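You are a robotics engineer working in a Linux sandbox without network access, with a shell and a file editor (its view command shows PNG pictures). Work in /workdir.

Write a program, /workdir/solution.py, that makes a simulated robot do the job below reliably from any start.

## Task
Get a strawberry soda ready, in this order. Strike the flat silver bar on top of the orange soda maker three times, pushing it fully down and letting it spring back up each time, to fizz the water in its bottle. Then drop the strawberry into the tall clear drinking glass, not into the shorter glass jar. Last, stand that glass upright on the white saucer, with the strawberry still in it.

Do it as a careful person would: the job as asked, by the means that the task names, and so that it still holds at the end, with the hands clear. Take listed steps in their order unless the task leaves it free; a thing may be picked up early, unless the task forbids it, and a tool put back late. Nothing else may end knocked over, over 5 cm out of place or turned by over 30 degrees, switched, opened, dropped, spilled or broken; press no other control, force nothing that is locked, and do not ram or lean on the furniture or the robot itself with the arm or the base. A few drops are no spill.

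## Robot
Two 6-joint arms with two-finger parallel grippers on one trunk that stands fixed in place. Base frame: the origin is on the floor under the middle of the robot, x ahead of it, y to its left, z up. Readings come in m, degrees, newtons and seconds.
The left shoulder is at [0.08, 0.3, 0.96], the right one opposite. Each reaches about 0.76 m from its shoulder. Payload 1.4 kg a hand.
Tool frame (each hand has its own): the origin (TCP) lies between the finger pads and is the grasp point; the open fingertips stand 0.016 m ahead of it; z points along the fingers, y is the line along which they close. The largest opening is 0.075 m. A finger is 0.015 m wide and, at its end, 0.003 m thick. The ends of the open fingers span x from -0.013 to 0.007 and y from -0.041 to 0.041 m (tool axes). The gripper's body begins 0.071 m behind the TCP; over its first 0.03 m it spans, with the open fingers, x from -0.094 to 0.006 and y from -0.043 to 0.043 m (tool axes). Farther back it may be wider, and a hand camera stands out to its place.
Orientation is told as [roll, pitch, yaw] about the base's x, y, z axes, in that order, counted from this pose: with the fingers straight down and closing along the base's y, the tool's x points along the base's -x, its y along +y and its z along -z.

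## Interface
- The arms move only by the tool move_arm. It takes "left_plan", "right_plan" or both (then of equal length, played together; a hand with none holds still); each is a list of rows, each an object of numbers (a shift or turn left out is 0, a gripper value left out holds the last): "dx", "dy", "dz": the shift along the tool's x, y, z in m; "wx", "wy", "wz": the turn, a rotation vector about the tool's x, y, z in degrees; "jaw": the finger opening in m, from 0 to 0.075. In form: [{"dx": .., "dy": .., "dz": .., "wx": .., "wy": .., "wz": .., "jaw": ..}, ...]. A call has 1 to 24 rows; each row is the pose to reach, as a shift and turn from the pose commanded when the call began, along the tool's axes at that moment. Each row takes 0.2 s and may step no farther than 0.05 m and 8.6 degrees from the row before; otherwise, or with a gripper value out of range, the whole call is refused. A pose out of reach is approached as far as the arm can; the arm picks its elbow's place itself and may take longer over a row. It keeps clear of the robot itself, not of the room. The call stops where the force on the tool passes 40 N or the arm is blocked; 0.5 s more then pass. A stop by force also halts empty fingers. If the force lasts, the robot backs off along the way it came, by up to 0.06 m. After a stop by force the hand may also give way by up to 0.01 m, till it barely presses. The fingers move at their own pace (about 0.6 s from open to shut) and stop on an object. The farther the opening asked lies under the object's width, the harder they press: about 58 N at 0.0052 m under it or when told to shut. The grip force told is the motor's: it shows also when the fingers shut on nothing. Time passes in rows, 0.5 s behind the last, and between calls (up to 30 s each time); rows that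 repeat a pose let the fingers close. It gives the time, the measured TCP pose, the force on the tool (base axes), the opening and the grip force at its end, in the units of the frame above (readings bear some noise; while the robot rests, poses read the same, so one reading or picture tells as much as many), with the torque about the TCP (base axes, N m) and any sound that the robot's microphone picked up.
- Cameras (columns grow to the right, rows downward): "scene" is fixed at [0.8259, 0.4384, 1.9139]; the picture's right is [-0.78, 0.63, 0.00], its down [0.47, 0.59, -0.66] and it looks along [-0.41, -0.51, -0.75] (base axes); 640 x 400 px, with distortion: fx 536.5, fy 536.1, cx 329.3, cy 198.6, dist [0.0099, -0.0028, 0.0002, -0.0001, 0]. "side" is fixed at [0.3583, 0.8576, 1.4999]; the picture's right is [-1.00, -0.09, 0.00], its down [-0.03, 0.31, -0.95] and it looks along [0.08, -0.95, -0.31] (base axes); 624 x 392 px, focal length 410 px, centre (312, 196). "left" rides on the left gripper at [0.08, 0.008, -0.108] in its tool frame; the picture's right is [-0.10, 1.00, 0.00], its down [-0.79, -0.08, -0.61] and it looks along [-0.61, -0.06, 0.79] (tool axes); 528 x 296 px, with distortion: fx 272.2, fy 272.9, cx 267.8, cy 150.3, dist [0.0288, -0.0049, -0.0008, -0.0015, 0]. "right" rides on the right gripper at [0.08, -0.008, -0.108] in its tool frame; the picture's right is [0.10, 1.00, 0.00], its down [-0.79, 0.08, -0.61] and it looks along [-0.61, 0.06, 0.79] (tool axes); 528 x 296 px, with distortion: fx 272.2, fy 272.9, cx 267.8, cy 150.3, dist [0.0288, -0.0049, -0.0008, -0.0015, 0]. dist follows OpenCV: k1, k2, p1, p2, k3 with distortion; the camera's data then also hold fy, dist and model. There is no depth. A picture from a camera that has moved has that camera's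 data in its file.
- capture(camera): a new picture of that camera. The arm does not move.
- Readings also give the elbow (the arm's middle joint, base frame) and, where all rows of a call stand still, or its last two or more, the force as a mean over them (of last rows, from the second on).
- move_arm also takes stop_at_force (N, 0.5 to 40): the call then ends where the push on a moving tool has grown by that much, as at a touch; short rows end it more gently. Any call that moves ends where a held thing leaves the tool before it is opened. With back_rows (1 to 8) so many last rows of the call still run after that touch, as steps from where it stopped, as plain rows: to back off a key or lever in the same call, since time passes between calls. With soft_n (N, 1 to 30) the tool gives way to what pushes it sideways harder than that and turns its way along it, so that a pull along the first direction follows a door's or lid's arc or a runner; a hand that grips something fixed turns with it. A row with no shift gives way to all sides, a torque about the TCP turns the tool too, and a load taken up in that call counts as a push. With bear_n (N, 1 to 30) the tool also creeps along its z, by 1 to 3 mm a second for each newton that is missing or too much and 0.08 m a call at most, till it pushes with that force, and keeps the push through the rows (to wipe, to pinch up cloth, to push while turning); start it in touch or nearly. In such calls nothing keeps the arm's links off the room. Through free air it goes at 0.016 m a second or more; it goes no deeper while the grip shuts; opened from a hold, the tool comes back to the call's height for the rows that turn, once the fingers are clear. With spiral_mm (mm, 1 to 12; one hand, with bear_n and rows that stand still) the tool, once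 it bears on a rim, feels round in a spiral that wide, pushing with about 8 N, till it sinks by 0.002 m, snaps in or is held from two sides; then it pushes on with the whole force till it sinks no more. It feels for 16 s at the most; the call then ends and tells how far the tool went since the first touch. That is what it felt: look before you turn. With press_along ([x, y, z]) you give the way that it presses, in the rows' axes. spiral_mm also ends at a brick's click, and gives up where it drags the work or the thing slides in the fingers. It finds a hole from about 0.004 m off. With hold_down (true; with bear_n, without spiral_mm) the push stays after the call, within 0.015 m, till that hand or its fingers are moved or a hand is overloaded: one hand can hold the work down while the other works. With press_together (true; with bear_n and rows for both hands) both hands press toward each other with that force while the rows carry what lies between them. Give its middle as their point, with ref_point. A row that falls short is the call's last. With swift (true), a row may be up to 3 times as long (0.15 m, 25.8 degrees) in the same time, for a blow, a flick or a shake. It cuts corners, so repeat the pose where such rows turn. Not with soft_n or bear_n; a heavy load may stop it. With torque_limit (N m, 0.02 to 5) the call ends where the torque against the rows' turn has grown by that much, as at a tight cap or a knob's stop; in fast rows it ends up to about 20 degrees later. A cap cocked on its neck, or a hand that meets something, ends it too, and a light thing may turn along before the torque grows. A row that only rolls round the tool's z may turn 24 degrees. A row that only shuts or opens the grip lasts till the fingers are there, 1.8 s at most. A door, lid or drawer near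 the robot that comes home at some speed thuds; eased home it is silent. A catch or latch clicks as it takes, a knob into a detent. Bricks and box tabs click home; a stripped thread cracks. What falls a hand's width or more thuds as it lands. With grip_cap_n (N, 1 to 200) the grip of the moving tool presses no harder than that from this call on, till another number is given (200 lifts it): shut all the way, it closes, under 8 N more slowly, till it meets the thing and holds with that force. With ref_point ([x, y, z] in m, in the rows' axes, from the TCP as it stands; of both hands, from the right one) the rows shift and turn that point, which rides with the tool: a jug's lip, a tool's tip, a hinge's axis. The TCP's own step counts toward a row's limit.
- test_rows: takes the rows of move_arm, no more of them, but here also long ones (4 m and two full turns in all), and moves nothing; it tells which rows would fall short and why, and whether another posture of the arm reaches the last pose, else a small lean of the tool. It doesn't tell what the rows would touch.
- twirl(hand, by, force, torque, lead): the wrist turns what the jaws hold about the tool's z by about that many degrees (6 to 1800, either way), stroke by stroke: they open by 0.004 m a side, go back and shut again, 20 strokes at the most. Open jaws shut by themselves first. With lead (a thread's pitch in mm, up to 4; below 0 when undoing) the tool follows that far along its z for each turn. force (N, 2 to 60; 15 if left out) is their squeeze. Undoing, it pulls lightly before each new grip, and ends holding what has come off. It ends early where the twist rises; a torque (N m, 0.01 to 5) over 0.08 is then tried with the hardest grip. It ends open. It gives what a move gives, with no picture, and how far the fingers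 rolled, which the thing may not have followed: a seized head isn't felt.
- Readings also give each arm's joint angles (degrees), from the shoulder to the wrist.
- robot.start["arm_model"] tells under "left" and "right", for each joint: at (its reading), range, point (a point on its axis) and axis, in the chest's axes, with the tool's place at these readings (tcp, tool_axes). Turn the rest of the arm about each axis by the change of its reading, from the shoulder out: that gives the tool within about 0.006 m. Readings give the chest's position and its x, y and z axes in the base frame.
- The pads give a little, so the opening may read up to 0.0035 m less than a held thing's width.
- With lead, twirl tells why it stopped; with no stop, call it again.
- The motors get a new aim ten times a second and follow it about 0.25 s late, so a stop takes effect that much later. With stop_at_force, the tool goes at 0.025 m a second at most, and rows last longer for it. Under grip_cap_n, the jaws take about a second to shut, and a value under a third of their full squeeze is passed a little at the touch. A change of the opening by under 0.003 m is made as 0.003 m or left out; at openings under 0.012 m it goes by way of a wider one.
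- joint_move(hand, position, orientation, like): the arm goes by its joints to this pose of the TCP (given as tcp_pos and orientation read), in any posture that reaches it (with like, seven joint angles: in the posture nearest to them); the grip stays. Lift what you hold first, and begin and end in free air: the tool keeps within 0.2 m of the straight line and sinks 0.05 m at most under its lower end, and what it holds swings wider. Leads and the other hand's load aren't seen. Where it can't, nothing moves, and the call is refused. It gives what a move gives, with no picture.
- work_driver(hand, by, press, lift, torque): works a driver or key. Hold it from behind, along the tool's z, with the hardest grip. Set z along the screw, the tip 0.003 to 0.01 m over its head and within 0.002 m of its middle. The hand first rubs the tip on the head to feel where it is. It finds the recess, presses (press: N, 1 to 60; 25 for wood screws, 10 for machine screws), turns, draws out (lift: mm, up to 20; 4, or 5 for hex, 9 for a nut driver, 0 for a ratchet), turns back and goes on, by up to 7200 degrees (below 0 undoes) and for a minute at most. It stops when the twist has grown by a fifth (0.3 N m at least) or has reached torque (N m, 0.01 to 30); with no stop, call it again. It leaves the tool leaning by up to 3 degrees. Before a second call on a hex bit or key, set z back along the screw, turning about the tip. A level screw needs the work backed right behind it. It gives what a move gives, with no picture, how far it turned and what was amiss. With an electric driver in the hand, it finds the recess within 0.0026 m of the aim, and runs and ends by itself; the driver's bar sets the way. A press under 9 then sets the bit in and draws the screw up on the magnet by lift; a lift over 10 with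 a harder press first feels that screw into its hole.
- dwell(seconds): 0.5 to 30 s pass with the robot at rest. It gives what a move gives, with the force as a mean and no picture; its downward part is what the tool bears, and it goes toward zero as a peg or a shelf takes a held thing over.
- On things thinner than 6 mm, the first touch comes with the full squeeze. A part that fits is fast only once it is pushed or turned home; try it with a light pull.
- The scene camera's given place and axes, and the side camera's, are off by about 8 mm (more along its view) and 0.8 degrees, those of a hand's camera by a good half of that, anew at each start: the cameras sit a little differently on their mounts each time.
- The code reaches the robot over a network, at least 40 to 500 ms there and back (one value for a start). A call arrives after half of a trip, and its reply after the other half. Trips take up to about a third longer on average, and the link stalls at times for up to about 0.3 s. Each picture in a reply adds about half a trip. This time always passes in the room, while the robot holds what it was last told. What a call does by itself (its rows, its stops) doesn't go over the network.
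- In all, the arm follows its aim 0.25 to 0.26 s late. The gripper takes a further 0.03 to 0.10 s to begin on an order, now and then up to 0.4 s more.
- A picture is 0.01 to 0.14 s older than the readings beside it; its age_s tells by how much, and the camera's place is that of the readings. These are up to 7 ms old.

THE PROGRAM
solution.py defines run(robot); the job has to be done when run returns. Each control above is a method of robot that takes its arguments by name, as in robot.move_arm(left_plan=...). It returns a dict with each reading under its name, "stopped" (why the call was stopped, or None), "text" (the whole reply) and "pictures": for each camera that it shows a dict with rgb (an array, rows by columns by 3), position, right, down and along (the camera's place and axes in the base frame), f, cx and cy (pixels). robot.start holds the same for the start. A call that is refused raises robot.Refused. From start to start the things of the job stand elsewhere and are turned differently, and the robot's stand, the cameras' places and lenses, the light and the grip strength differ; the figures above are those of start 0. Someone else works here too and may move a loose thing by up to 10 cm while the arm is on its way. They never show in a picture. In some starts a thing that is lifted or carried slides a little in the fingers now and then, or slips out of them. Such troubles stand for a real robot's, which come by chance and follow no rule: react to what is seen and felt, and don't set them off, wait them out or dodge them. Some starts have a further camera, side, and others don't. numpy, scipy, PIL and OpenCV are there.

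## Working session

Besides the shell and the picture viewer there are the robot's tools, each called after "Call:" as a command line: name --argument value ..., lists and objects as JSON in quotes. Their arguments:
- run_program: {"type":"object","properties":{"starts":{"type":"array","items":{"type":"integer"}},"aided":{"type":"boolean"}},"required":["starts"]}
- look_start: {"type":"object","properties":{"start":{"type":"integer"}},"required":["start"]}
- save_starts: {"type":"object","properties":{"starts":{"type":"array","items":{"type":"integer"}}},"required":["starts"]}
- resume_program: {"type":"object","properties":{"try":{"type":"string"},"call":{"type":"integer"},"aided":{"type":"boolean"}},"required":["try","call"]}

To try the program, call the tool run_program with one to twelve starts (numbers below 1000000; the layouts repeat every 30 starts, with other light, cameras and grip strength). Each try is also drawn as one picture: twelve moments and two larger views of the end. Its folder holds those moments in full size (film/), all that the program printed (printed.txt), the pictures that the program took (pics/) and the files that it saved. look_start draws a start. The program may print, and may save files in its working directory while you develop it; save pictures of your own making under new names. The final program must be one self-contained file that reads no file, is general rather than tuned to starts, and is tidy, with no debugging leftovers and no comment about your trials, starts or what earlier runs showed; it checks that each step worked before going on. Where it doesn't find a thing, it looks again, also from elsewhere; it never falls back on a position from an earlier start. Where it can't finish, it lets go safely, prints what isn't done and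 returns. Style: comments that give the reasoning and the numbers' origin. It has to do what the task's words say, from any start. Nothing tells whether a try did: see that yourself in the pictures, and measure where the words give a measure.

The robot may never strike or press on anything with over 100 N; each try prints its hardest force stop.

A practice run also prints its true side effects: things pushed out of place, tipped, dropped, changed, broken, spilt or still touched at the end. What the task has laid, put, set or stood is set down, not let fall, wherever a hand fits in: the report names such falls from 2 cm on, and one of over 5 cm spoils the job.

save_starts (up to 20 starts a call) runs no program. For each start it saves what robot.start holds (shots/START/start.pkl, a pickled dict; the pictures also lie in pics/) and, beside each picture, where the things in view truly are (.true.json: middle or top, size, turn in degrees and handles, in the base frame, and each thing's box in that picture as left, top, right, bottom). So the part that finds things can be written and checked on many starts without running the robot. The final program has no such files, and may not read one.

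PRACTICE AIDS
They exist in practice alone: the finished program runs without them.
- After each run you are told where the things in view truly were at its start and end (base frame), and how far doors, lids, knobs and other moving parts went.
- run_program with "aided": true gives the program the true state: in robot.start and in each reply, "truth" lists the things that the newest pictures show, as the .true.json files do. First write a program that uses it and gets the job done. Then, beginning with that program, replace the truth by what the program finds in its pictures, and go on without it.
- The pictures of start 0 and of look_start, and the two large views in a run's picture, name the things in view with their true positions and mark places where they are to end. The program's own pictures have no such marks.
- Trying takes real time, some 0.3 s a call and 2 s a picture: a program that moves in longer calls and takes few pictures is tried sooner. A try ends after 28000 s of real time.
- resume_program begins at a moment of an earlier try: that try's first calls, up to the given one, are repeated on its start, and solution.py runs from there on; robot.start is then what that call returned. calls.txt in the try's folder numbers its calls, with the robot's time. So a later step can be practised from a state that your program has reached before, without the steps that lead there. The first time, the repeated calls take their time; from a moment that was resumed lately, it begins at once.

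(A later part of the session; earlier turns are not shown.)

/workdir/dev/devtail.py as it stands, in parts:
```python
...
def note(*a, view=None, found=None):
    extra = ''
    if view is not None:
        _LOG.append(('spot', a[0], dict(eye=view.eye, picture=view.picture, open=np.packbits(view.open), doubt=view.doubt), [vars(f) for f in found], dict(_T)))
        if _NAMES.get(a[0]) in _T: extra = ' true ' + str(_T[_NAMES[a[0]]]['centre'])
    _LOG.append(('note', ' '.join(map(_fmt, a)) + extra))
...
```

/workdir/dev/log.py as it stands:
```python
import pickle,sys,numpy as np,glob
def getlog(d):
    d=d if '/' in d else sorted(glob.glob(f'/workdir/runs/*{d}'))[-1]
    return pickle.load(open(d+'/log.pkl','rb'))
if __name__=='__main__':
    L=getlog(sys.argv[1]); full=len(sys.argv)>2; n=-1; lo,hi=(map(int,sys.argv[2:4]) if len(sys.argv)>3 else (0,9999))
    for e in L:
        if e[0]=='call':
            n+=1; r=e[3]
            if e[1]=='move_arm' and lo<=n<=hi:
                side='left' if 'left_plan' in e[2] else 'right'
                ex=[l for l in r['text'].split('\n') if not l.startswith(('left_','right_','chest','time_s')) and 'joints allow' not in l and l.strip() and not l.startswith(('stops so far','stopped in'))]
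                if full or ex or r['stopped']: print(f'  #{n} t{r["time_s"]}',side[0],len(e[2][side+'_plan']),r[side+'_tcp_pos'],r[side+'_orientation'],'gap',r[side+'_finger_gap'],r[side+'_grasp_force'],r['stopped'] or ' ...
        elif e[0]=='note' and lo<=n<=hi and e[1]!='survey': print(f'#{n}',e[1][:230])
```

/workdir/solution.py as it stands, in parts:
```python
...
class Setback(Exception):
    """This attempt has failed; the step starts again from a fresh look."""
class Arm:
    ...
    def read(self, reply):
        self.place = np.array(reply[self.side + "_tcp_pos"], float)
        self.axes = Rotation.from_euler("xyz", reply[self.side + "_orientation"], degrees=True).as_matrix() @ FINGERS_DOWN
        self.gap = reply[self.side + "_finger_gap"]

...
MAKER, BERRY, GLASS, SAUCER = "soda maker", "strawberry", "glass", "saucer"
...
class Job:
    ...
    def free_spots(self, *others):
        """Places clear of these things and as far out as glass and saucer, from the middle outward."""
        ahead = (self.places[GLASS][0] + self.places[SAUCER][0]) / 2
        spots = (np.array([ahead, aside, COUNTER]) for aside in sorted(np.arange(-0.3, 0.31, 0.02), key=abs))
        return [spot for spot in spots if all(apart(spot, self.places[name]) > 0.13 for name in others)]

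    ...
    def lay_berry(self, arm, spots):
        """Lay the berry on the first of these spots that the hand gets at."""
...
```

```bash
cd /workdir/dev && cat p1_vis.py && cat p2_find.py
```

```text
# ---------------------------------------------------------------------------------------------
# Pictures
# ---------------------------------------------------------------------------------------------

class View:
    """One picture with its camera. Fitting needs only the steps across edges in a few layers."""

    def __init__(self, picture, doubt=0.015):
        self.eye = np.array(picture["position"], float)
        # A camera that is turned wrong sees the counter lean, but still from its own true height.
        self.lean, self.doubt = np.zeros(2), doubt  # rad
        self.height, self.height_doubt = self.eye[2] - COUNTER, 0.012
        self.axes = np.array([picture["right"], picture["down"], picture["along"]], float)
        self.focal = np.array([picture["f"], picture.get("fy", picture["f"])], float)
        self.centre = np.array([picture["cx"], picture["cy"]], float)
        self.rgb = picture['rgb']; self.picture = picture  #DEV
        self.dist = np.array(picture.get("dist", np.zeros(5)), float)
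        # Logarithms make steps independent of the lighting; the 8 tames the grain in shadows.
        red, green, blue = np.moveaxis(np.log(picture["rgb"].astype(np.float32) + 8), 2, 0)
        # The kitchen is mostly grey, so the median of a colour is the camera's cast.
        warm, yellow = (layer - np.median(layer) for layer in (red - green, green - blue))
        # (warm, yellow) is (1.2, 0.1) on the berry, (0.7, 0.5) on the soda maker and (0.4, 0.6)
        # on wood. In "tint" the marble's brown veins cancel, while glass and china add 0.02 a wall;
        # it is left out on and beside strong colours, which would drown that. Glass dims grey but
        # only dulls orange, so warmth counts as "light", and either shows as a step down.
        loud = cv2.dilate((cv2.blur(warm, (3, 3)) > 0.3).astype(np.uint8), np.ones((5, 5), np.uint8)) > 0
        self.layers = {"light": (red + green + blue) / 3 + np.maximum(warm - 0.15, 0),
                       "tint": np.where(loud, np.nan, green - 0.65 * red - 0.35 * blue),
                       "plain": np.clip((0.3 - np.abs(warm + yellow)) / 0.15, 0, 1),
                       "red": warm - 1.5 * np.maximum(yellow, 0),
                       "orange": np.clip(np.minimum(warm - 0.7 * yellow, yellow - 0.1) / 0.2, 0, 1)}
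        self.open = np.ones(red.shape, bool)  # False where the fingers hide the room
        self.blurred = {}

    def trust(self, sighting):
        """Take the counter to lie as it did under a thing that was seen from much the same pose."""
        up = sighting.axes[:, 2]
        self.lean, self.doubt = up[:2] / up[2], 0.015
        self.height, self.height_doubt = (self.eye - sighting.place) @ up, 0.004
        return self

    def project(self, points):
        seen = (points - self.eye) @ self.axes.T
        depth = np.maximum(seen[..., 2], 0.005)
        x, y = np.clip(seen[..., 0] / depth, -2, 2), np.clip(seen[..., 1] / depth, -2, 2)
        k1, k2, p1, p2, k3 = self.dist
        r2 = x * x + y * y
        radial = 1 + r2 * (k1 + r2 * (k2 + r2 * k3))
        return np.stack([x * radial + 2 * p1 * x * y + p2 * (r2 + 2 * x * x),
                         y * radial + 2 * p2 * x * y + p1 * (r2 + 2 * y * y)], -1) * self.focal + self.centre

    def rays(self, pixels):
        ideal = (np.asarray(pixels, float) - self.centre) / self.focal
        ideal = cv2.undistortPoints(ideal.reshape(-1, 1, 2), np.eye(3), self.dist)[:, 0]
        return unit(np.c_[ideal, np.ones(len(ideal))] @ self.axes)

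    def pixels_per_metre(self, points):
        return self.focal[0] / np.maximum((points - self.eye) @ self.axes[2], 0.03)

    def hide(self, points):
        """Leave out what a convex body with these corners covers, and 3 px around it."""
        covered = np.zeros(self.open.shape, np.uint8)
        cv2.fillConvexPoly(covered, cv2.convexHull(np.round(self.project(points)).astype(np.int32)), 1)
        self.open &= cv2.dilate(covered, np.ones((7, 7), np.uint8)) == 0
        self.blurred = {}

    def sample(self, layer, blur, pixels):
        """Blurred values at rows of pixels; NaN where hidden or outside the picture."""
        if (layer, blur) not in self.blurred:
            known = self.open & np.isfinite(self.layers[layer])
            image = (cv2.GaussianBlur(np.where(known, self.layers[layer], 0), (0, 0), blur)
                     / (cv2.GaussianBlur(known.astype(np.float32), (0, 0), blur) + 1e-6))
            self.blurred[layer, blur] = np.where(known, image, np.nan).astype(np.float32)
        return cv2.remap(self.blurred[layer, blur], pixels.astype(np.float32), None,
                         cv2.INTER_LINEAR, borderValue=np.nan)

    def edge(self, points, inward):
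        """Pixels and inward normals of curves (a row each), given the way inward in the room."""
        pixels = self.project(points)
        normals = unit(np.gradient(pixels, axis=1))[..., ::-1] * [1, -1]
        normals *= np.sign((normals * (self.project(points + 1e-3 * inward) - pixels)).sum(-1, keepdims=True))
        return pixels, normals

    def step(self, layer, edge, width):
        """Inside minus outside, taken `width` px to either side of an edge."""
        pixels, normals = edge
        return (self.sample(layer, 0.6 * width, pixels + width * normals)
                - self.sample(layer, 0.6 * width, pixels - width * normals))

    def groove(self, layer, edge, width):
        """By how much a line is darker than the darker of its two sides, `width` px off."""
        pixels, normals = edge
        inside, line, outside = (self.sample(layer, 0.3 * width, pixels + side * width * normals) for side in (1, 0, -1))
        return np.minimum(inside, outside) - line


def refine(score, starts, spread, widths, count=200):
    """Climb score(tries, width) from each start by the cross-entropy method, from blurred to sharp."""
    noise = np.random.default_rng(0)
    means = np.array(starts, float)[:, None]
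    covers = np.diag(np.square(spread))[None]
    for width in np.repeat(widths, 4):
        tries = means + noise.standard_normal((count, len(spread))) @ np.linalg.cholesky(covers).swapaxes(1, 2)
        scores = score(tries.reshape(-1, len(spread)), width).reshape(-1, count, 1)
        steps = np.take_along_axis(tries, np.argsort(-scores, 1)[:, :count // 8], 1) - means
        covers = 0.3 * covers + 0.7 * steps.swapaxes(1, 2) @ steps / steps.shape[1]
        means = means + steps.mean(1, keepdims=True)
    return means[:, 0]


# ---------------------------------------------------------------------------------------------
# Finding things. A pose is (x, y, z of the foot, lean toward x, lean toward y[, turn]).
# ---------------------------------------------------------------------------------------------

@dataclass
class Sighting:
    place: np.ndarray   # the point under the thing's middle, on what it stands on
    axes: np.ndarray    # columns: the thing's own x, y and up
    score: float        # how well the picture bears it out: 0 not at all, about 0.8 at best
    share: float = 1.0  # the part of its outline that is in view

    def point(self, own):
        return self.place + self.axes @ own


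def axes_of(poses):
    up = unit(np.c_[poses[:, 3:5], np.ones(len(poses))])
    turn = poses[:, 5] if poses.shape[1] > 5 else np.zeros(len(poses))
    side = unit(np.cross(up, np.c_[np.cos(turn), np.sin(turn), np.zeros(len(poses))]))
    return np.stack([np.cross(side, up), side, up], -1)


def height_error(view, poses):
    return ((view.eye - poses[:, :3]) * axes_of(poses)[:, :, 2]).sum(1) - view.height


def oddness(view, poses):
    """Squared standard scores of poses, for things that stand upright on the counter."""
    return ((height_error(view, poses) / view.height_doubt) ** 2
            + ((poses[:, 3:5] - view.lean) ** 2).sum(1) / view.doubt ** 2)


def scatter(view, near, reach, count):
    """Likely poses of something upright, strewn over a disc of the counter."""
    noise = np.random.default_rng(0)
    angle, distance = noise.uniform(0, 2 * np.pi, count), reach * np.sqrt(noise.uniform(0, 1, count))
    poses = np.c_[near[0] + distance * np.cos(angle), near[1] + distance * np.sin(angle), np.zeros(count),
                  noise.normal(view.lean, 0.6 * view.doubt, (count, 2))]
    poses[:, 2] = height_error(view, poses) + noise.normal(0, view.height_doubt / 2, count)
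    return poses


class Lathe:
    """Points of a round thing, by radius, angle from the side facing the camera, and height."""

    def __init__(self, view, poses):
        self.foot, self.up = poses[:, None, :3], axes_of(poses)[:, None, :, 2]
        to_eye = view.eye - self.foot
        self.eye_height = (to_eye * self.up).sum(-1, keepdims=True)
        to_eye = to_eye - self.eye_height * self.up
        self.eye_distance = np.linalg.norm(to_eye, axis=-1, keepdims=True)
        self.near = unit(to_eye)
        self.side = np.cross(self.up, self.near)

    def at(self, radius, angle, height):
        return self.foot + radius * (np.cos(angle) * self.near + np.sin(angle) * self.side) + height * self.up


def like(step, expected):
    """About 1 for a step of the expected size; 0 for none, and for one far too big to be it."""
    ratio = step / expected
    return ratio / (1 + (ratio / 2) ** 4)


def glass_evidence(view, poses, width, height=GLASS_HEIGHT):
    """Rows of signs for a glass at each pose, about 1 each if it is there, and NaN where hidden."""
    def radius(level):
        # Of its hollow. The wall around that is 0.004 thick.
        return 0.026 + 0.006 * (level - GLASS_FLOOR) / (height - GLASS_FLOOR)

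    glass = Lathe(view, poses)
    graze = np.arccos(np.clip(radius(glass.eye_height) / glass.eye_distance, -0.99, 0.99))
    levels = spread_over(GLASS_FLOOR, height, 12)
    signs = []
    for hand in (1, -1):
        # From outside, each side shows as a step to darker, then a dark line where the tint sets in.
        outer, inner = (view.edge(glass.at(radius(levels) + wall, hand * graze, levels), -hand * glass.side)
                        for wall in (0.004, 0.0))
        signs += [np.tanh(-view.step("light", outer, width) / 0.15),
                  np.tanh(view.groove("light", inner, 2 * width) / 0.1),
                  like(view.step("tint", inner, width), 0.03)]
    near = spread_over(-0.85, 0.85, 12) * graze
    far = np.pi + spread_over(-0.85, 0.85, 12) * (np.pi - graze)
    # Across the floor's edge and either half of the rim, one more wall lies toward the other end.
    for angles, level, other in ((near, GLASS_FLOOR, height), (near, height, GLASS_FLOOR),
                                 (far, height, GLASS_FLOOR)):
        arc = glass.at(radius(level), angles, level)
        edge = view.edge(arc, glass.at(radius(other), angles, other) - arc)
        signs.append(like(view.step("tint", edge, width), 0.02))
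    # Jugs and bottles look much alike, but they stand on wood or coloured plastic.
    ground = view.sample("plain", 2, view.project(glass.at(0.04, spread_over(-2, 2, 10), 0)))
    return np.hstack(signs) * np.minimum(np.nan_to_num(ground, nan=1).mean(1, keepdims=True) + 0.2, 1)


def jar_evidence(view, poses, width):
    return glass_evidence(view, poses, width, JAR_HEIGHT)


def saucer_evidence(view, poses, width):
    """The rim is a little greener than the counter, and brighter (all that is left in glare)."""
    saucer = Lathe(view, poses)
    rim = saucer.at(SAUCER_RADIUS, spread_over(-np.pi, np.pi, 48), SAUCER_HEIGHT)
    edge = view.edge(rim, saucer.at(0, 0, SAUCER_HEIGHT) - rim)
    return (like(view.step("tint", edge, width), 0.02) + np.tanh(view.step("light", edge, width) / 0.15)) / 2


def best_apart(poses, scores, count):
    """The best poses of those that lie 0.015 or more from a better one."""
    chosen = []
    while len(chosen) < count and np.isfinite(scores).any():
        chosen.append(poses[np.argmax(scores)])
        scores = np.where(np.linalg.norm(poses[:, :3] - chosen[-1][:3], axis=1) < 0.015, -np.inf, scores)
    return chosen


def search(view, evidence, near, reach, keep=5):
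    """The best few fits of a round thing within `reach` of `near`, best first."""
    def fit(poses, width, hidden=0.0):
        return np.nan_to_num(evidence(view, poses, width), nan=hidden).mean(1) - 0.008 * oddness(view, poses)

    def score(poses, width, hidden=0.0):
        # Things mostly stay put, so a fit well over 0.015 from `near` has to be better by 0.12.
        return fit(poses, width, hidden) + 0.12 / (1 + (apart(poses[:, :3], near) / 0.015) ** 2)

    def fair(poses, width):
        # Hidden signs count half of what true ones do, else the fit would shrink from what hides it.
        return score(poses, width, hidden=0.3)

    # From 8 mm, which draws in a rough guess, to 2 mm; but never finer than colours are sharp.
    widths = np.maximum(np.array([0.008, 0.005, 0.003, 0.002]) * view.pixels_per_metre(near), [3, 2.5, 2, 1.5])
    poses = np.vstack([scatter(view, near, 0.02, 2000), scatter(view, near, reach, int(min(4e5 * reach ** 2, 40000)))])
    poses = poses[in_working_area(poses[:, :3])][:30000]  # cv2.remap takes under 32768 rows
    if len(poses) == 0:
        return []
    spread = np.array([0.008] * 3 + [0.6 * view.doubt] * 2)
    poses = refine(score, best_apart(poses, score(poses, widths[0]), 24), spread, widths[:2], 64)
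    poses = refine(fair, best_apart(poses, score(poses, widths[1]), keep), spread / 2, widths[1:], 128)
    poses = poses[np.argsort(-fair(poses, widths[2]))]
    shares = np.isfinite(evidence(view, poses, widths[3])).mean(1)
    found = map(Sighting, poses[:, :3], axes_of(poses), fit(poses, widths[2]), shares)
    return [sighting for sighting in found if apart(sighting.place, near) < reach + 0.02 and in_working_area(sighting.place)]


def find_saucers(view, near, reach):
    return search(view, saucer_evidence, near, reach)


def find_glasses(view, near, reach):
    return search(view, glass_evidence, near, reach)


def is_jar(view, glass):
    """The jar is the same glass but shorter. The more of a glass is hidden, the better it fits as one, too."""
    margin = 0.09 + 0.3 * (1 - glass.share)
    return any(jar.score > glass.score + margin for jar in search(view, jar_evidence, glass.place, 0.04, keep=2))


# The berry's side, as (radius, height over its centre) when it stands on its leaves.
BERRY_PROFILE = np.array([(0.007, -0.0145), (0.0135, -0.0075), (0.011, 0.0045), (0.0025, 0.0155)])


def berry_extent(cosines):
    """How far the berry reaches from its centre in directions at these cosines to its axis."""
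    cosines = np.clip(cosines, -1, 1)[..., None]
    return (BERRY_PROFILE[:, 0] * np.sqrt(1 - cosines ** 2) + BERRY_PROFILE[:, 1] * cosines).max(-1)


def fit_berry(view, outline):
    """Place the berry so that it touches all planes that touch the outline, however it lies."""
    rays = view.rays(outline)
    middle = unit(rays.mean(0))
    across = unit(np.cross(middle, view.axes[0]))
    angles = spread_over(0, 2 * np.pi, 24)
    ways = np.cos(angles) * across + np.sin(angles) * np.cross(middle, across)
    slopes = (rays @ ways.T) / (rays @ middle)[:, None]
    # Where the outline runs along a finger or the picture's edge, it isn't the berry's own.
    free = cv2.erode(view.open.astype(np.uint8), np.ones((5, 5), np.uint8), borderValue=0)
    columns, rows = outline[slopes.argmax(0)].T
    own = free[rows, columns] > 0
    if own.sum() < 10:
        return None
    normals = unit(ways - slopes.max(0)[:, None] * middle)[own]
    distance = BERRY_RADIUS / np.mean(slopes.max(0))
    # The outline is good to about a pixel as a whole. The counter's height is the second gauge of
    # distance, good to 8 mm and to what the camera's doubtful tilt makes of the way there.
    edge_doubt = (distance / view.focal[0] + 0.0002) * np.sqrt(len(normals)) / 2
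    counter_doubt = 0.008 + view.doubt * distance * np.linalg.norm(flat(middle))
    lies = np.vstack([UP, unit(np.random.default_rng(0).standard_normal((150, 3)))])
    depths = berry_extent(-lies[:, 2])
    system = np.vstack([normals / edge_doubt, UP / counter_doubt])
    wanted = np.vstack([-berry_extent(normals @ lies.T) / edge_doubt,
                        (COUNTER + depths - view.eye[2]) / counter_doubt])
    centres = np.linalg.lstsq(system, wanted, rcond=None)[0]
    misfits = ((system @ centres - wanted) ** 2).sum(0)
    misfits[1:] += 0.15  # it stands unless the outline says otherwise
    best = np.argmin(misfits)
    return Sighting(view.eye + centres[:, best] - depths[best] * UP, np.eye(3),
                    0.8 * np.exp(-misfits[best] / 20), own.mean())


def find_berries(view, near, reach):
    red = cv2.GaussianBlur(view.layers["red"], (0, 0), 0.7)
    found = []
    outlines, _ = cv2.findContours(((red > 0.25) & view.open).astype(np.uint8),
                                   cv2.RETR_EXTERNAL, cv2.CHAIN_APPROX_NONE)
    for outline in outlines:
        left, top, width, height = cv2.boundingRect(outline)
        if cv2.contourArea(outline) >= 12 and red[top:top + height, left:left + width].max() > 0.55:
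            found.append(fit_berry(view, outline[:, 0]))
    return sorted((berry for berry in found if berry and apart(berry.place, near) < reach),
                  key=lambda berry: -berry.score)


def over_berry(view):
    """The line of sight over the top of the berry in a held glass, at worst the steepest in view."""
    # The hand's camera hangs upside down, and the glass fills the middle of its picture.
    column = int(view.centre[0])
    red = (view.layers["red"] > 0.25)[:int(view.centre[1]), column - 70:column + 70]
    _, _, patches, _ = cv2.connectedComponentsWithStats(red.astype(np.uint8))
    _, row = max([(100, 0)] + [(area, top + height) for _, top, _, height, area in patches[1:]])
    return view.rays([(column, row)])[0]


def block(low, high, rounding=0.0):
    """Points that span a box with rounded edges."""
    low, high = np.array(low), np.array(high)
    corner = (high - low) / 2 - rounding + rounding * unit(np.array(list(itertools.product((0, 1), repeat=3)))[1:])
    return np.vstack([(low + high) / 2 + corner * signs for signs in itertools.product((-1, 1), repeat=3)])


def pillar(x, *rings):
    """Points that span an upright round part, from its rings' (radius, height)."""
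    angles = spread_over(0, 2 * np.pi, 20)
    return np.vstack([np.c_[x + radius * np.cos(angles), radius * np.sin(angles), np.full(20, height)]
                      for radius, height in rings])


# The soda maker (x runs from its middle to its back), fitted to its outline in pictures. Each part
# has 1 if it is orange, and hides those before it: plate, column, bottle, head, bar.
MAKER_PARTS = [(block((-0.12, -0.065, 0.0), (0.12, 0.065, 0.02), 0.008), 1),
               (pillar(0.066, (0.048, 0.02), (0.048, 0.329)), 1),
               (pillar(-0.05, (0.04, 0.025), (0.04, 0.135), (0.019, 0.27)), 0),
               (block((-0.087, -0.037, 0.27), (0.05, 0.037, 0.329), 0.015), 1),
               (block((-0.1, -0.018, 0.352), (0.065, 0.018, 0.362)), 0)]
BAR_END = np.array([-0.09, 0.0, 0.362])  # on top of the bar, 0.01 from its free end


def find_makers(view, near, reach):
    """Draw the soda maker over the picture, and move it till it covers the orange."""
    orange = cv2.dilate(view.layers["orange"], np.ones((3, 3), np.uint8))  # its edges shine white
    gain = ((np.round(2 * orange) - 1) * view.open).astype(np.float32)
    size = np.count_nonzero(gain > 0)
    if size < 300:
        return []

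    def tally(poses):
        """For each pose: the pixels in view that it covers, and of these the orange less the rest."""
        axes = axes_of(poses).transpose(0, 2, 1)
        corners = [np.round(16 * view.project(poses[:, None, :3] + points @ axes)).astype(np.int32)
                   for points, _ in MAKER_PARTS]
        for k in range(len(poses)):
            drawn = np.zeros(gain.shape, np.uint8)
            for pixels, (_, colour) in zip(corners, MAKER_PARTS):
                cv2.fillConvexPoly(drawn, cv2.convexHull(pixels[k]), colour, cv2.LINE_8, 4)
            drawn &= view.open
            area = cv2.countNonZero(drawn)
            yield area, cv2.mean(gain, drawn)[0] * area

    def score(poses, _=None):
        # Its bottle faces the robot, give or take 0.3 rad.
        covered = np.array([value for _, value in tally(poses)]) / size
        return covered - 0.003 * (oddness(view, poses) + (poses[:, 5] / 0.3) ** 2)

    poses = np.pad(scatter(view, near, reach, 1500), ((0, 0), (0, 1)))
    spread = [0.02, 0.02, 0.012, 0.5 * view.doubt, 0.5 * view.doubt, 0.15]
    pose = refine(score, [poses[np.argmax(score(poses))]], spread, [None] * 4)
    area, value = next(tally(pose))
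    return [Sighting(pose[0, :3], axes_of(pose)[0], 0.8 * value / max(area, 1000))]
```

```bash
cd /workdir/dev && cat > force.py <<'EOF'

# ---- forced paths (practice only) ----
_persist = Job.persist
_carrier = Job.carrier
_release = Job.release_berry
_F = {'aside': True, 'lay': True}
def carrier(self, goal):
    if _F['aside'] and goal is self.places[SAUCER]:
        _F['aside'] = False; note('SETBACK forced aside'); return None
    return _carrier(self, goal)
def release_berry(self, arm):
    if _F['lay']:
        _F['lay'] = False
        self.lay_berry(arm, self.free_spots(GLASS, SAUCER)); raise Setback('forced lay')
    return _release(self, arm)
Job.carrier = carrier; Job.release_berry = release_berry
EOF
cat p[0-9]_*.py devtail.py force.py > ../solution.py && python3 -c "import ast;ast.parse(open('/workdir/solution.py').read())"
```

```text
(no output)
```

Call:
run_program --starts '[34,35,37,38,40,43]' --aided true

```text
start 34: the program ran to its end; ended at 290 s after 228 calls; force stops 0; side effects: none; picture: runs/021_start34/film.png
truly, at the start (base frame, m): soda maker lever middle [0.766, 0.17, 1.245], turned to -0.0 degrees (shut 0.0, open 8.0); strawberry middle [0.456, 0.109, 0.905], turned -35.0 degrees; water glass middle [0.45, -0.013, 0.945], turned 76.0 degrees; saucer middle [0.576, 0.384, 0.902], turned 72.0 degrees; berry bowl middle [0.53, -0.55, 0.916], turned 90.0 degrees; utensil drawer middle [0.6, 0.4, 0.748], slid to 0.0 (shut 0.0, open 0.359); spoon drawer middle [0.601, -0.185, 0.748], slid to 0.0 (shut 0.0, open 0.359); scrub brush middle [0.51, 0.59, 0.925], turned 90.0 degrees; ice maker water jug middle [0.709, -0.306, 0.995], turned -90.0 degrees; ice bin middle [0.71, -0.194, 0.965], turned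 -90.0 degrees
truly, at the end (base frame, m): soda maker lever middle [0.766, 0.17, 1.245], turned to -0.0 degrees (shut 0.0, open 8.0); strawberry middle [0.572, 0.382, 0.919], turned 48.0 degrees; water glass middle [0.583, 0.382, 0.95], turned 124.0 degrees; saucer middle [0.576, 0.384, 0.902], turned 72.0 degrees; berry bowl middle [0.53, -0.55, 0.916], turned 90.0 degrees; scrub brush middle [0.51, 0.59, 0.925], turned 90.0 degrees; ice maker button middle [0.676, -0.31, 1.15], slid to -0.0 (shut 0.0, open 0.004)
truly, parts that move: soda maker lever turns from 0 (shut) to 8 (open) degrees: -0 at the start, -0 to 1.5 on the way, -0 at the end; utensil drawer slides from 0 (shut) to 359 (open) mm: 0 at the start, 0 to 0 on the way, 0 at the end; spoon drawer slides from 0 (shut) to 359 (open) mm: 0 at the start, 0 to 0 on the way, 0 at the end; soda maker seal slides from 0 (shut) to 8 (open) mm: -0 at the start, -0 to 1.4 on the way, -0 at the end; ice maker button slides from 0 (shut) to 4 (open) mm: -0 at the start, -0 to -0 on the way, -0 at the end; water filter tap turns from 0 (shut) to 90 (open) degrees: -0 at the start, -0 to -0 on the way, -0 at the end; yogurt maker button slides from 0 (shut) to 4 (open) mm: -0 at the start, -0 to -0 on the way, -0 at the end
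cpu 54

start 35: the program ran to its end; ended at 305 s after 220 calls; force stops 0; side effects: none; picture: runs/021_start35/film.png
truly, at the start (base frame, m): soda maker lever middle [0.716, -0.08, 1.245], turned to -0.0 degrees (shut 0.0, open 8.0); strawberry middle [0.474, -0.112, 0.905], turned -156.0 degrees; water glass middle [0.518, -0.277, 0.945], turned -94.0 degrees; saucer middle [0.462, 0.141, 0.902], turned 164.0 degrees; scrub brush middle [0.46, 0.34, 0.925], turned 90.0 degrees; yogurt jar middle [0.53, 0.48, 0.933], turned -90.0 degrees; spoon drawer middle [0.551, -0.435, 0.748], slid to 0.0 (shut 0.0, open 0.359); utensil drawer middle [0.55, 0.15, 0.748], slid to 0.0 (shut 0.0, open 0.359); yogurt maker button middle [0.638, 0.43, 0.934], slid to -0.0 (shut 0.0, open 0.004); yogurt starter cup middle [0.5, 0.64, 0.92], turned 90.0 degrees; ice bin middle [0.66, -0.444, 0.965], turned -90.0 degrees; filtered water jug middle [0.715, 0.2, 0.964], turned -90.0 degrees; water filter tap middle [0.68, 0.167, 1.068], turned to -0.0 degrees (shut 0.0, open 90.0); gravity water filter middle [0.73, 0.2, 0.989], turned -90.0 degrees; soda maker bottle middle [0.68, -0.08, 1.012], turned -90.0 degrees
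truly, at the end (base frame, m): soda maker lever middle [0.716, -0.08, 1.245], turned to -0.0 degrees (shut 0.0, open 8.0); strawberry middle [0.477, 0.149, 0.92], turned -128.0 degrees; water glass middle [0.466, 0.138, 0.95], turned -46.0 degrees; saucer middle [0.462, 0.141, 0.902], turned 164.0 degrees; scrub brush middle [0.46, 0.34, 0.925], turned 90.0 degrees; yogurt jar middle [0.53, 0.48, 0.933], turned -90.0 degrees; yogurt starter cup middle [0.5, 0.64, 0.92], turned 90.0 degrees; ice maker button middle [0.626, -0.56, 1.15], slid to -0.0 (shut 0.0, open 0.004); yogurt maker button middle [0.638, 0.43, 0.934], slid to -0.0 (shut 0.0, open 0.004); ice maker water jug middle [0.659, -0.556, 0.995], turned -90.0 degrees
truly, parts that move: soda maker lever turns from 0 (shut) to 8 (open) degrees: -0 at the start, -0 to 7.3 on the way, -0 at the end; spoon drawer slides from 0 (shut) to 359 (open) mm: 0 at the start, 0 to 0 on the way, 0 at the end; utensil drawer slides from 0 (shut) to 359 (open) mm: 0 at the start, 0 to 0 on the way, 0 at the end; yogurt maker button slides from 0 (shut) to 4 (open) mm: -0 at the start, -0 to -0 on the way, -0 at the end; water filter tap turns from 0 (shut) to 90 (open) degrees: -0 at the start, -0 to -0 on the way, -0 at the end; ice maker button slides from 0 (shut) to 4 (open) mm: -0 at the start, -0 to -0 on the way, -0 at the end; soda maker seal slides from 0 (shut) to 8 (open) mm: -0 at the start, -0 to 6.8 on the way, -0 at the end
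cpu 61

start 37: the program ran to its end; ended at 269 s after 180 calls; force stops 0; side effects: none; picture: runs/021_start37/film.png
truly, at the start (base frame, m): soda maker lever middle [0.766, 0.17, 1.245], turned to -0.0 degrees (shut 0.0, open 8.0); strawberry middle [0.572, 0.279, 0.905], turned 113.0 degrees; water glass middle [0.566, 0.147, 0.945], turned -78.0 degrees; saucer middle [0.476, 0.397, 0.902], turned 8.0 degrees; berry bowl middle [0.53, -0.55, 0.916], turned 90.0 degrees; utensil drawer middle [0.6, 0.4, 0.748], slid to 0.0 (shut 0.0, open 0.359); spoon drawer middle [0.601, -0.185, 0.748], slid to 0.0 (shut 0.0, open 0.359); scrub brush middle [0.51, 0.59, 0.925], turned 90.0 degrees; ice maker water jug middle [0.709, -0.306, 0.995], turned -90.0 degrees; ice bin middle [0.71, -0.194, 0.965], turned -90.0 degrees
truly, at the end (base frame, m): soda maker lever middle [0.766, 0.169, 1.245], turned to -0.0 degrees (shut 0.0, open 8.0); strawberry middle [0.493, 0.401, 0.921], turned 166.0 degrees; water glass middle [0.48, 0.395, 0.95], turned -60.0 degrees; saucer middle [0.476, 0.397, 0.902], turned 8.0 degrees; scrub brush middle [0.51, 0.59, 0.925], turned 90.0 degrees; berry bowl middle [0.53, -0.55, 0.916], turned 90.0 degrees; ice maker button middle [0.676, -0.31, 1.15], slid to -0.0 (shut 0.0, open 0.004)
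truly, parts that move: soda maker lever turns from 0 (shut) to 8 (open) degrees: -0 at the start, -0 to 7.3 on the way, -0 at the end; utensil drawer slides from 0 (shut) to 359 (open) mm: 0 at the start, 0 to 0 on the way, 0 at the end; spoon drawer slides from 0 (shut) to 359 (open) mm: 0 at the start, 0 to 0 on the way, 0 at the end; soda maker seal slides from 0 (shut) to 8 (open) mm: -0 at the start, -0 to 6.9 on the way, -0 at the end; ice maker button slides from 0 (shut) to 4 (open) mm: -0 at the start, -0 to -0 on the way, -0 at the end; water filter tap turns from 0 (shut) to 90 (open) degrees: -0 at the start, -0 to -0 on the way, -0 at the end; yogurt maker button slides from 0 (shut) to 4 (open) mm: -0 at the start, -0 to -0 on the way, -0 at the end; wrap drawer slides from 0 (shut) to 359 (open) mm: 0 at the start, 0 to 0 on the way, 0 at the end
cpu 58

start 38: the program ran to its end; ended at 305 s after 251 calls; force stops 0; side effects: none; picture: runs/021_start38/film.png
truly, at the start (base frame, m): soda maker lever middle [0.766, 0.17, 1.245], turned to -0.0 degrees (shut 0.0, open 8.0); strawberry middle [0.449, 0.058, 0.905], turned 106.0 degrees; water glass middle [0.548, -0.074, 0.945], turned -32.0 degrees; saucer middle [0.564, 0.209, 0.902], turned 97.0 degrees; berry bowl middle [0.53, -0.55, 0.916], turned 90.0 degrees; utensil drawer middle [0.6, 0.4, 0.748], slid to 0.0 (shut 0.0, open 0.359); spoon drawer middle [0.601, -0.185, 0.748], slid to 0.0 (shut 0.0, open 0.359); scrub brush middle [0.51, 0.59, 0.925], turned 90.0 degrees; ice maker water jug middle [0.709, -0.306, 0.995], turned -90.0 degrees; ice bin middle [0.71, -0.194, 0.965], turned -90.0 degrees
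truly, at the end (base frame, m): soda maker lever middle [0.766, 0.17, 1.245], turned to -0.0 degrees (shut 0.0, open 8.0); strawberry middle [0.566, 0.208, 0.919], turned 91.0 degrees; water glass middle [0.56, 0.208, 0.95], turned -26.0 degrees; saucer middle [0.564, 0.209, 0.902], turned 97.0 degrees; berry bowl middle [0.53, -0.55, 0.916], turned 90.0 degrees; scrub brush middle [0.51, 0.59, 0.925], turned 90.0 degrees; ice maker button middle [0.676, -0.31, 1.15], slid to -0.0 (shut 0.0, open 0.004)
truly, parts that move: soda maker lever turns from 0 (shut) to 8 (open) degrees: -0 at the start, -0 to 7.3 on the way, -0 at the end; utensil drawer slides from 0 (shut) to 359 (open) mm: 0 at the start, 0 to 0 on the way, 0 at the end; spoon drawer slides from 0 (shut) to 359 (open) mm: 0 at the start, 0 to 0 on the way, 0 at the end; water filter tap turns from 0 (shut) to 90 (open) degrees: -0 at the start, -0 to -0 on the way, -0 at the end; soda maker seal slides from 0 (shut) to 8 (open) mm: -0 at the start, -0 to 6.8 on the way, -0 at the end; ice maker button slides from 0 (shut) to 4 (open) mm: -0 at the start, -0 to -0 on the way, -0 at the end
cpu 56

start 40: the program ran to its end; ended at 306 s after 236 calls; force stops 0; side effects: none; picture: runs/021_start40/film.png
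truly, at the start (base frame, m): soda maker lever middle [0.716, 0.22, 1.245], turned to -0.0 degrees (shut 0.0, open 8.0); strawberry middle [0.371, 0.15, 0.905], turned 76.0 degrees; water glass middle [0.522, 0.05, 0.945], turned -39.0 degrees; saucer middle [0.491, 0.352, 0.902], turned -166.0 degrees; berry bowl middle [0.48, -0.5, 0.916], turned 90.0 degrees; utensil drawer middle [0.55, 0.45, 0.748], slid to 0.0 (shut 0.0, open 0.359); spoon drawer middle [0.551, -0.135, 0.748], slid to 0.0 (shut 0.0, open 0.359); ice maker water jug middle [0.659, -0.256, 0.995], turned -90.0 degrees; scrub brush middle [0.46, 0.64, 0.925], turned 90.0 degrees; soda maker bottle middle [0.68, 0.22, 1.012], turned -90.0 degrees; ice bin middle [0.66, -0.144, 0.965], turned -90.0 degrees; ice maker button middle [0.626, -0.26, 1.15], slid to -0.0 (shut 0.0, open 0.004); water filter tap middle [0.68, 0.467, 1.068], turned to -0.0 degrees (shut 0.0, open 90.0)
truly, at the end (base frame, m): soda maker lever middle [0.716, 0.22, 1.245], turned to -0.0 degrees (shut 0.0, open 8.0); strawberry middle [0.49, 0.36, 0.919], turned 114.0 degrees; water glass middle [0.492, 0.354, 0.95], turned -7.0 degrees; saucer middle [0.491, 0.352, 0.902], turned -166.0 degrees; berry bowl middle [0.48, -0.5, 0.916], turned 90.0 degrees; scrub brush middle [0.46, 0.64, 0.925], turned 90.0 degrees; brown egg middle [0.505, -0.731, 0.922], turned 90.0 degrees; ice maker button middle [0.626, -0.26, 1.15], slid to -0.0 (shut 0.0, open 0.004); water filter tap middle [0.68, 0.467, 1.068], turned to -0.0 degrees (shut 0.0, open 90.0); blender speed dial middle [0.657, -0.58, 0.975], turned to 0.0 degrees (shut 0.0, open 120.0); brown egg middle [0.555, -0.731, 0.922], turned 90.0 degrees; brown egg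 middle [0.505, -0.78, 0.922], turned 90.0 degrees
truly, parts that move: soda maker lever turns from 0 (shut) to 8 (open) degrees: -0 at the start, -0 to 7.3 on the way, -0 at the end; utensil drawer slides from 0 (shut) to 359 (open) mm: 0 at the start, 0 to 0 on the way, 0 at the end; spoon drawer slides from 0 (shut) to 359 (open) mm: 0 at the start, 0 to 0 on the way, 0 at the end; ice maker button slides from 0 (shut) to 4 (open) mm: -0 at the start, -0 to -0 on the way, -0 at the end; water filter tap turns from 0 (shut) to 90 (open) degrees: -0 at the start, -0 to -0 on the way, -0 at the end; soda maker seal slides from 0 (shut) to 8 (open) mm: -0 at the start, -0 to 6.8 on the way, -0 at the end; blender speed dial turns from 0 (shut) to 120 (open) degrees: 0 at the start, 0 to 0 on the way, 0 at the end; yogurt maker button slides from 0 (shut) to 4 (open) mm: -0 at the start, -0 to -0 on the way, -0 at the end
cpu 51

start 43: the program ran to its end; ended at 400 s after 337 calls; force stops 0; side effects: none; picture: runs/021_start43/film.png
truly, at the start (base frame, m): soda maker lever middle [0.666, -0.03, 1.245], turned to -0.0 degrees (shut 0.0, open 8.0); strawberry middle [0.322, 0.092, 0.905], turned 113.0 degrees; water glass middle [0.441, -0.123, 0.945], turned -104.0 degrees; saucer middle [0.398, 0.234, 0.902], turned 93.0 degrees; scrub brush middle [0.41, 0.39, 0.925], turned 90.0 degrees; yogurt jar middle [0.48, 0.53, 0.933], turned -90.0 degrees; water filter tap middle [0.63, 0.217, 1.068], turned to -0.0 degrees (shut 0.0, open 90.0); yogurt maker button middle [0.588, 0.48, 0.934], slid to -0.0 (shut 0.0, open 0.004); utensil drawer middle [0.5, 0.2, 0.748], slid to 0.0 (shut 0.0, open 0.359); ice maker button middle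 [0.576, -0.51, 1.15], slid to -0.0 (shut 0.0, open 0.004); berry bowl middle [0.43, -0.75, 0.916], turned 90.0 degrees; filtered water jug middle [0.665, 0.25, 0.964], turned -90.0 degrees; gravity water filter middle [0.68, 0.25, 0.989], turned -90.0 degrees; ice maker water jug middle [0.609, -0.506, 0.995], turned -90.0 degrees; water filter crock middle [0.68, 0.25, 1.143], turned -90.0 degrees; spoon drawer middle [0.501, -0.385, 0.748], slid to 0.0 (shut 0.0, open 0.359)
truly, at the end (base frame, m): soda maker lever middle [0.666, -0.03, 1.245], turned to -0.0 degrees (shut 0.0, open 8.0); strawberry middle [0.401, 0.227, 0.919], turned -178.0 degrees; water glass middle [0.396, 0.235, 0.95], turned 52.0 degrees; saucer middle [0.398, 0.234, 0.902], turned 93.0 degrees; scrub brush middle [0.41, 0.39, 0.925], turned 90.0 degrees; yogurt jar middle [0.48, 0.53, 0.933], turned -90.0 degrees; ice maker button middle [0.576, -0.51, 1.15], slid to -0.0 (shut 0.0, open 0.004); yogurt starter cup middle [0.45, 0.69, 0.92], turned 90.0 degrees; yogurt maker button middle [0.588, 0.48, 0.934], slid to -0.0 (shut 0.0, open 0.004); ice maker water jug middle [0.609, -0.506, 0.995], turned -90.0 degrees; berry bowl middle [0.43, -0.75, 0.916], turned 90.0 degrees; ice bin middle [0.61, -0.394, 0.965], turned -90.0 degrees; spoon drawer middle [0.501, -0.385, 0.748], slid to 0.0 (shut 0.0, open 0.359); yogurt maker lid middle [0.677, 0.53, 1.025], turned to -0.0 degrees (shut 0.0, open 100.0); water filter tap middle [0.63, 0.217, 1.068], turned to -0.0 degrees (shut 0.0, open 90.0)
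truly, parts that move: soda maker lever turns from 0 (shut) to 8 (open) degrees: -0 at the start, -0 to 7.3 on the way, -0 at the end; water filter tap turns from 0 (shut) to 90 (open) degrees: -0 at the start, -0 to -0 on the way, -0 at the end; yogurt maker button slides from 0 (shut) to 4 (open) mm: -0 at the start, -0 to -0 on the way, -0 at the end; utensil drawer slides from 0 (shut) to 359 (open) mm: 0 at the start, 0 to 0 on the way, 0 at the end; ice maker button slides from 0 (shut) to 4 (open) mm: -0 at the start, -0 to -0 on the way, -0 at the end; spoon drawer slides from 0 (shut) to 359 (open) mm: 0 at the start, 0 to 0 on the way, 0 at the end; yogurt maker lid turns from 0 (shut) to 100 (open) degrees: -0 at the start, -0 to -0 on the way, -0 at the end; soda maker seal slides from 0 (shut) to 8 (open) mm: -0 at the start, -0 to 6.8 on the way, -0 at the end
cpu 70
```

```bash
cd /workdir/dev && python3 summ.py 021 | cut -c1-900; ls /workdir/runs | tail -8
```

```text
021_start34 228 calls; lever 1.5 1.5 1.5 | final [6, -2, 49] nudged [] 
    #48 STOP the arm was blocked (hand on something outside); #53 STOP the arm was blocked (hand on something outside); #58 STOP the arm was blocked (hand on something outside); #82 SETBACK forced lay; #126 SETBACK forced aside; #144 glass gap 0.0634; #194 glass gap 0.0628; #226 on saucer? 0.0084 cpu 54
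021_start35 220 calls; lever 1.6 7.3 2.0 2.1 | final [4, -3, 48] nudged [(131, [5, 1, 0])] 
    #46 STOP the arm was blocked (hand on something outside); #53 STOP the arm was blocked (hand on something outside); #57 STOP the arm was blocked (hand on something outside); #81 SETBACK forced lay; #112 SETBACK forced aside; #132 glass gap 0.0681; #192 glass gap 0.0646; #218 on saucer? 0.0084 cpu 61
021_start37 180 calls; lever 7.3 7.3 7.3 | final [3, -3, 48] nudged [] 
    #77 SETBACK forced lay; #110 SETBACK forced aside; #118 SETBACK the glass isn't where it was; #147 glass gap 0.0677; #178 on saucer? 0.0070 cpu 58
021_start38 251 calls; lever 1.7 1.6 7.3 1.6 | final [-4, -1, 48] nudged [] 
    #48 STOP the arm was blocked (hand on something outside); #53 STOP the arm was blocked (hand on something outside); #58 STOP the arm was blocked (hand on something outside); #84 SETBACK forced lay; #111 SETBACK forced aside; #132 glass gap 0.0666; #175 glass gap 0.0658; #222 glass gap 0.0672; #249 on saucer? 0.0032 cpu 56
021_start40 236 calls; lever 7.3 7.3 7.3 | final [1, 2, 48] nudged [] 
    #65 SETBACK the strawberry isn't where it was; #88 SETBACK forced lay; #131 SETBACK forced aside; #150 glass gap 0.0662; #198 glass gap 0.0674; #234 on saucer? 0.0029 cpu 51
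021_start43 337 calls; lever 7.3 7.3 2.2 | final [-2, 1, 48] nudged [] 
    #54 STOP the arm was blocked (hand on something outside); #82 SETBACK forced lay; #102 SETBACK the fingers missed the strawberry; #122 SETBACK the fingers missed the strawberry; #142 SETBACK the fingers missed the strawberry; #181 SETBACK forced aside; #201 glass gap 0.0644; #254 glass gap 0.0629; #265 SETBACK the glass has slid in the fingers; #308 glass gap 0.0661; #335 on saucer? 0.0030 cpu 70
020_start29
020_start3
021_start34
021_start35
021_start37
021_start38
021_start40
021_start43
```

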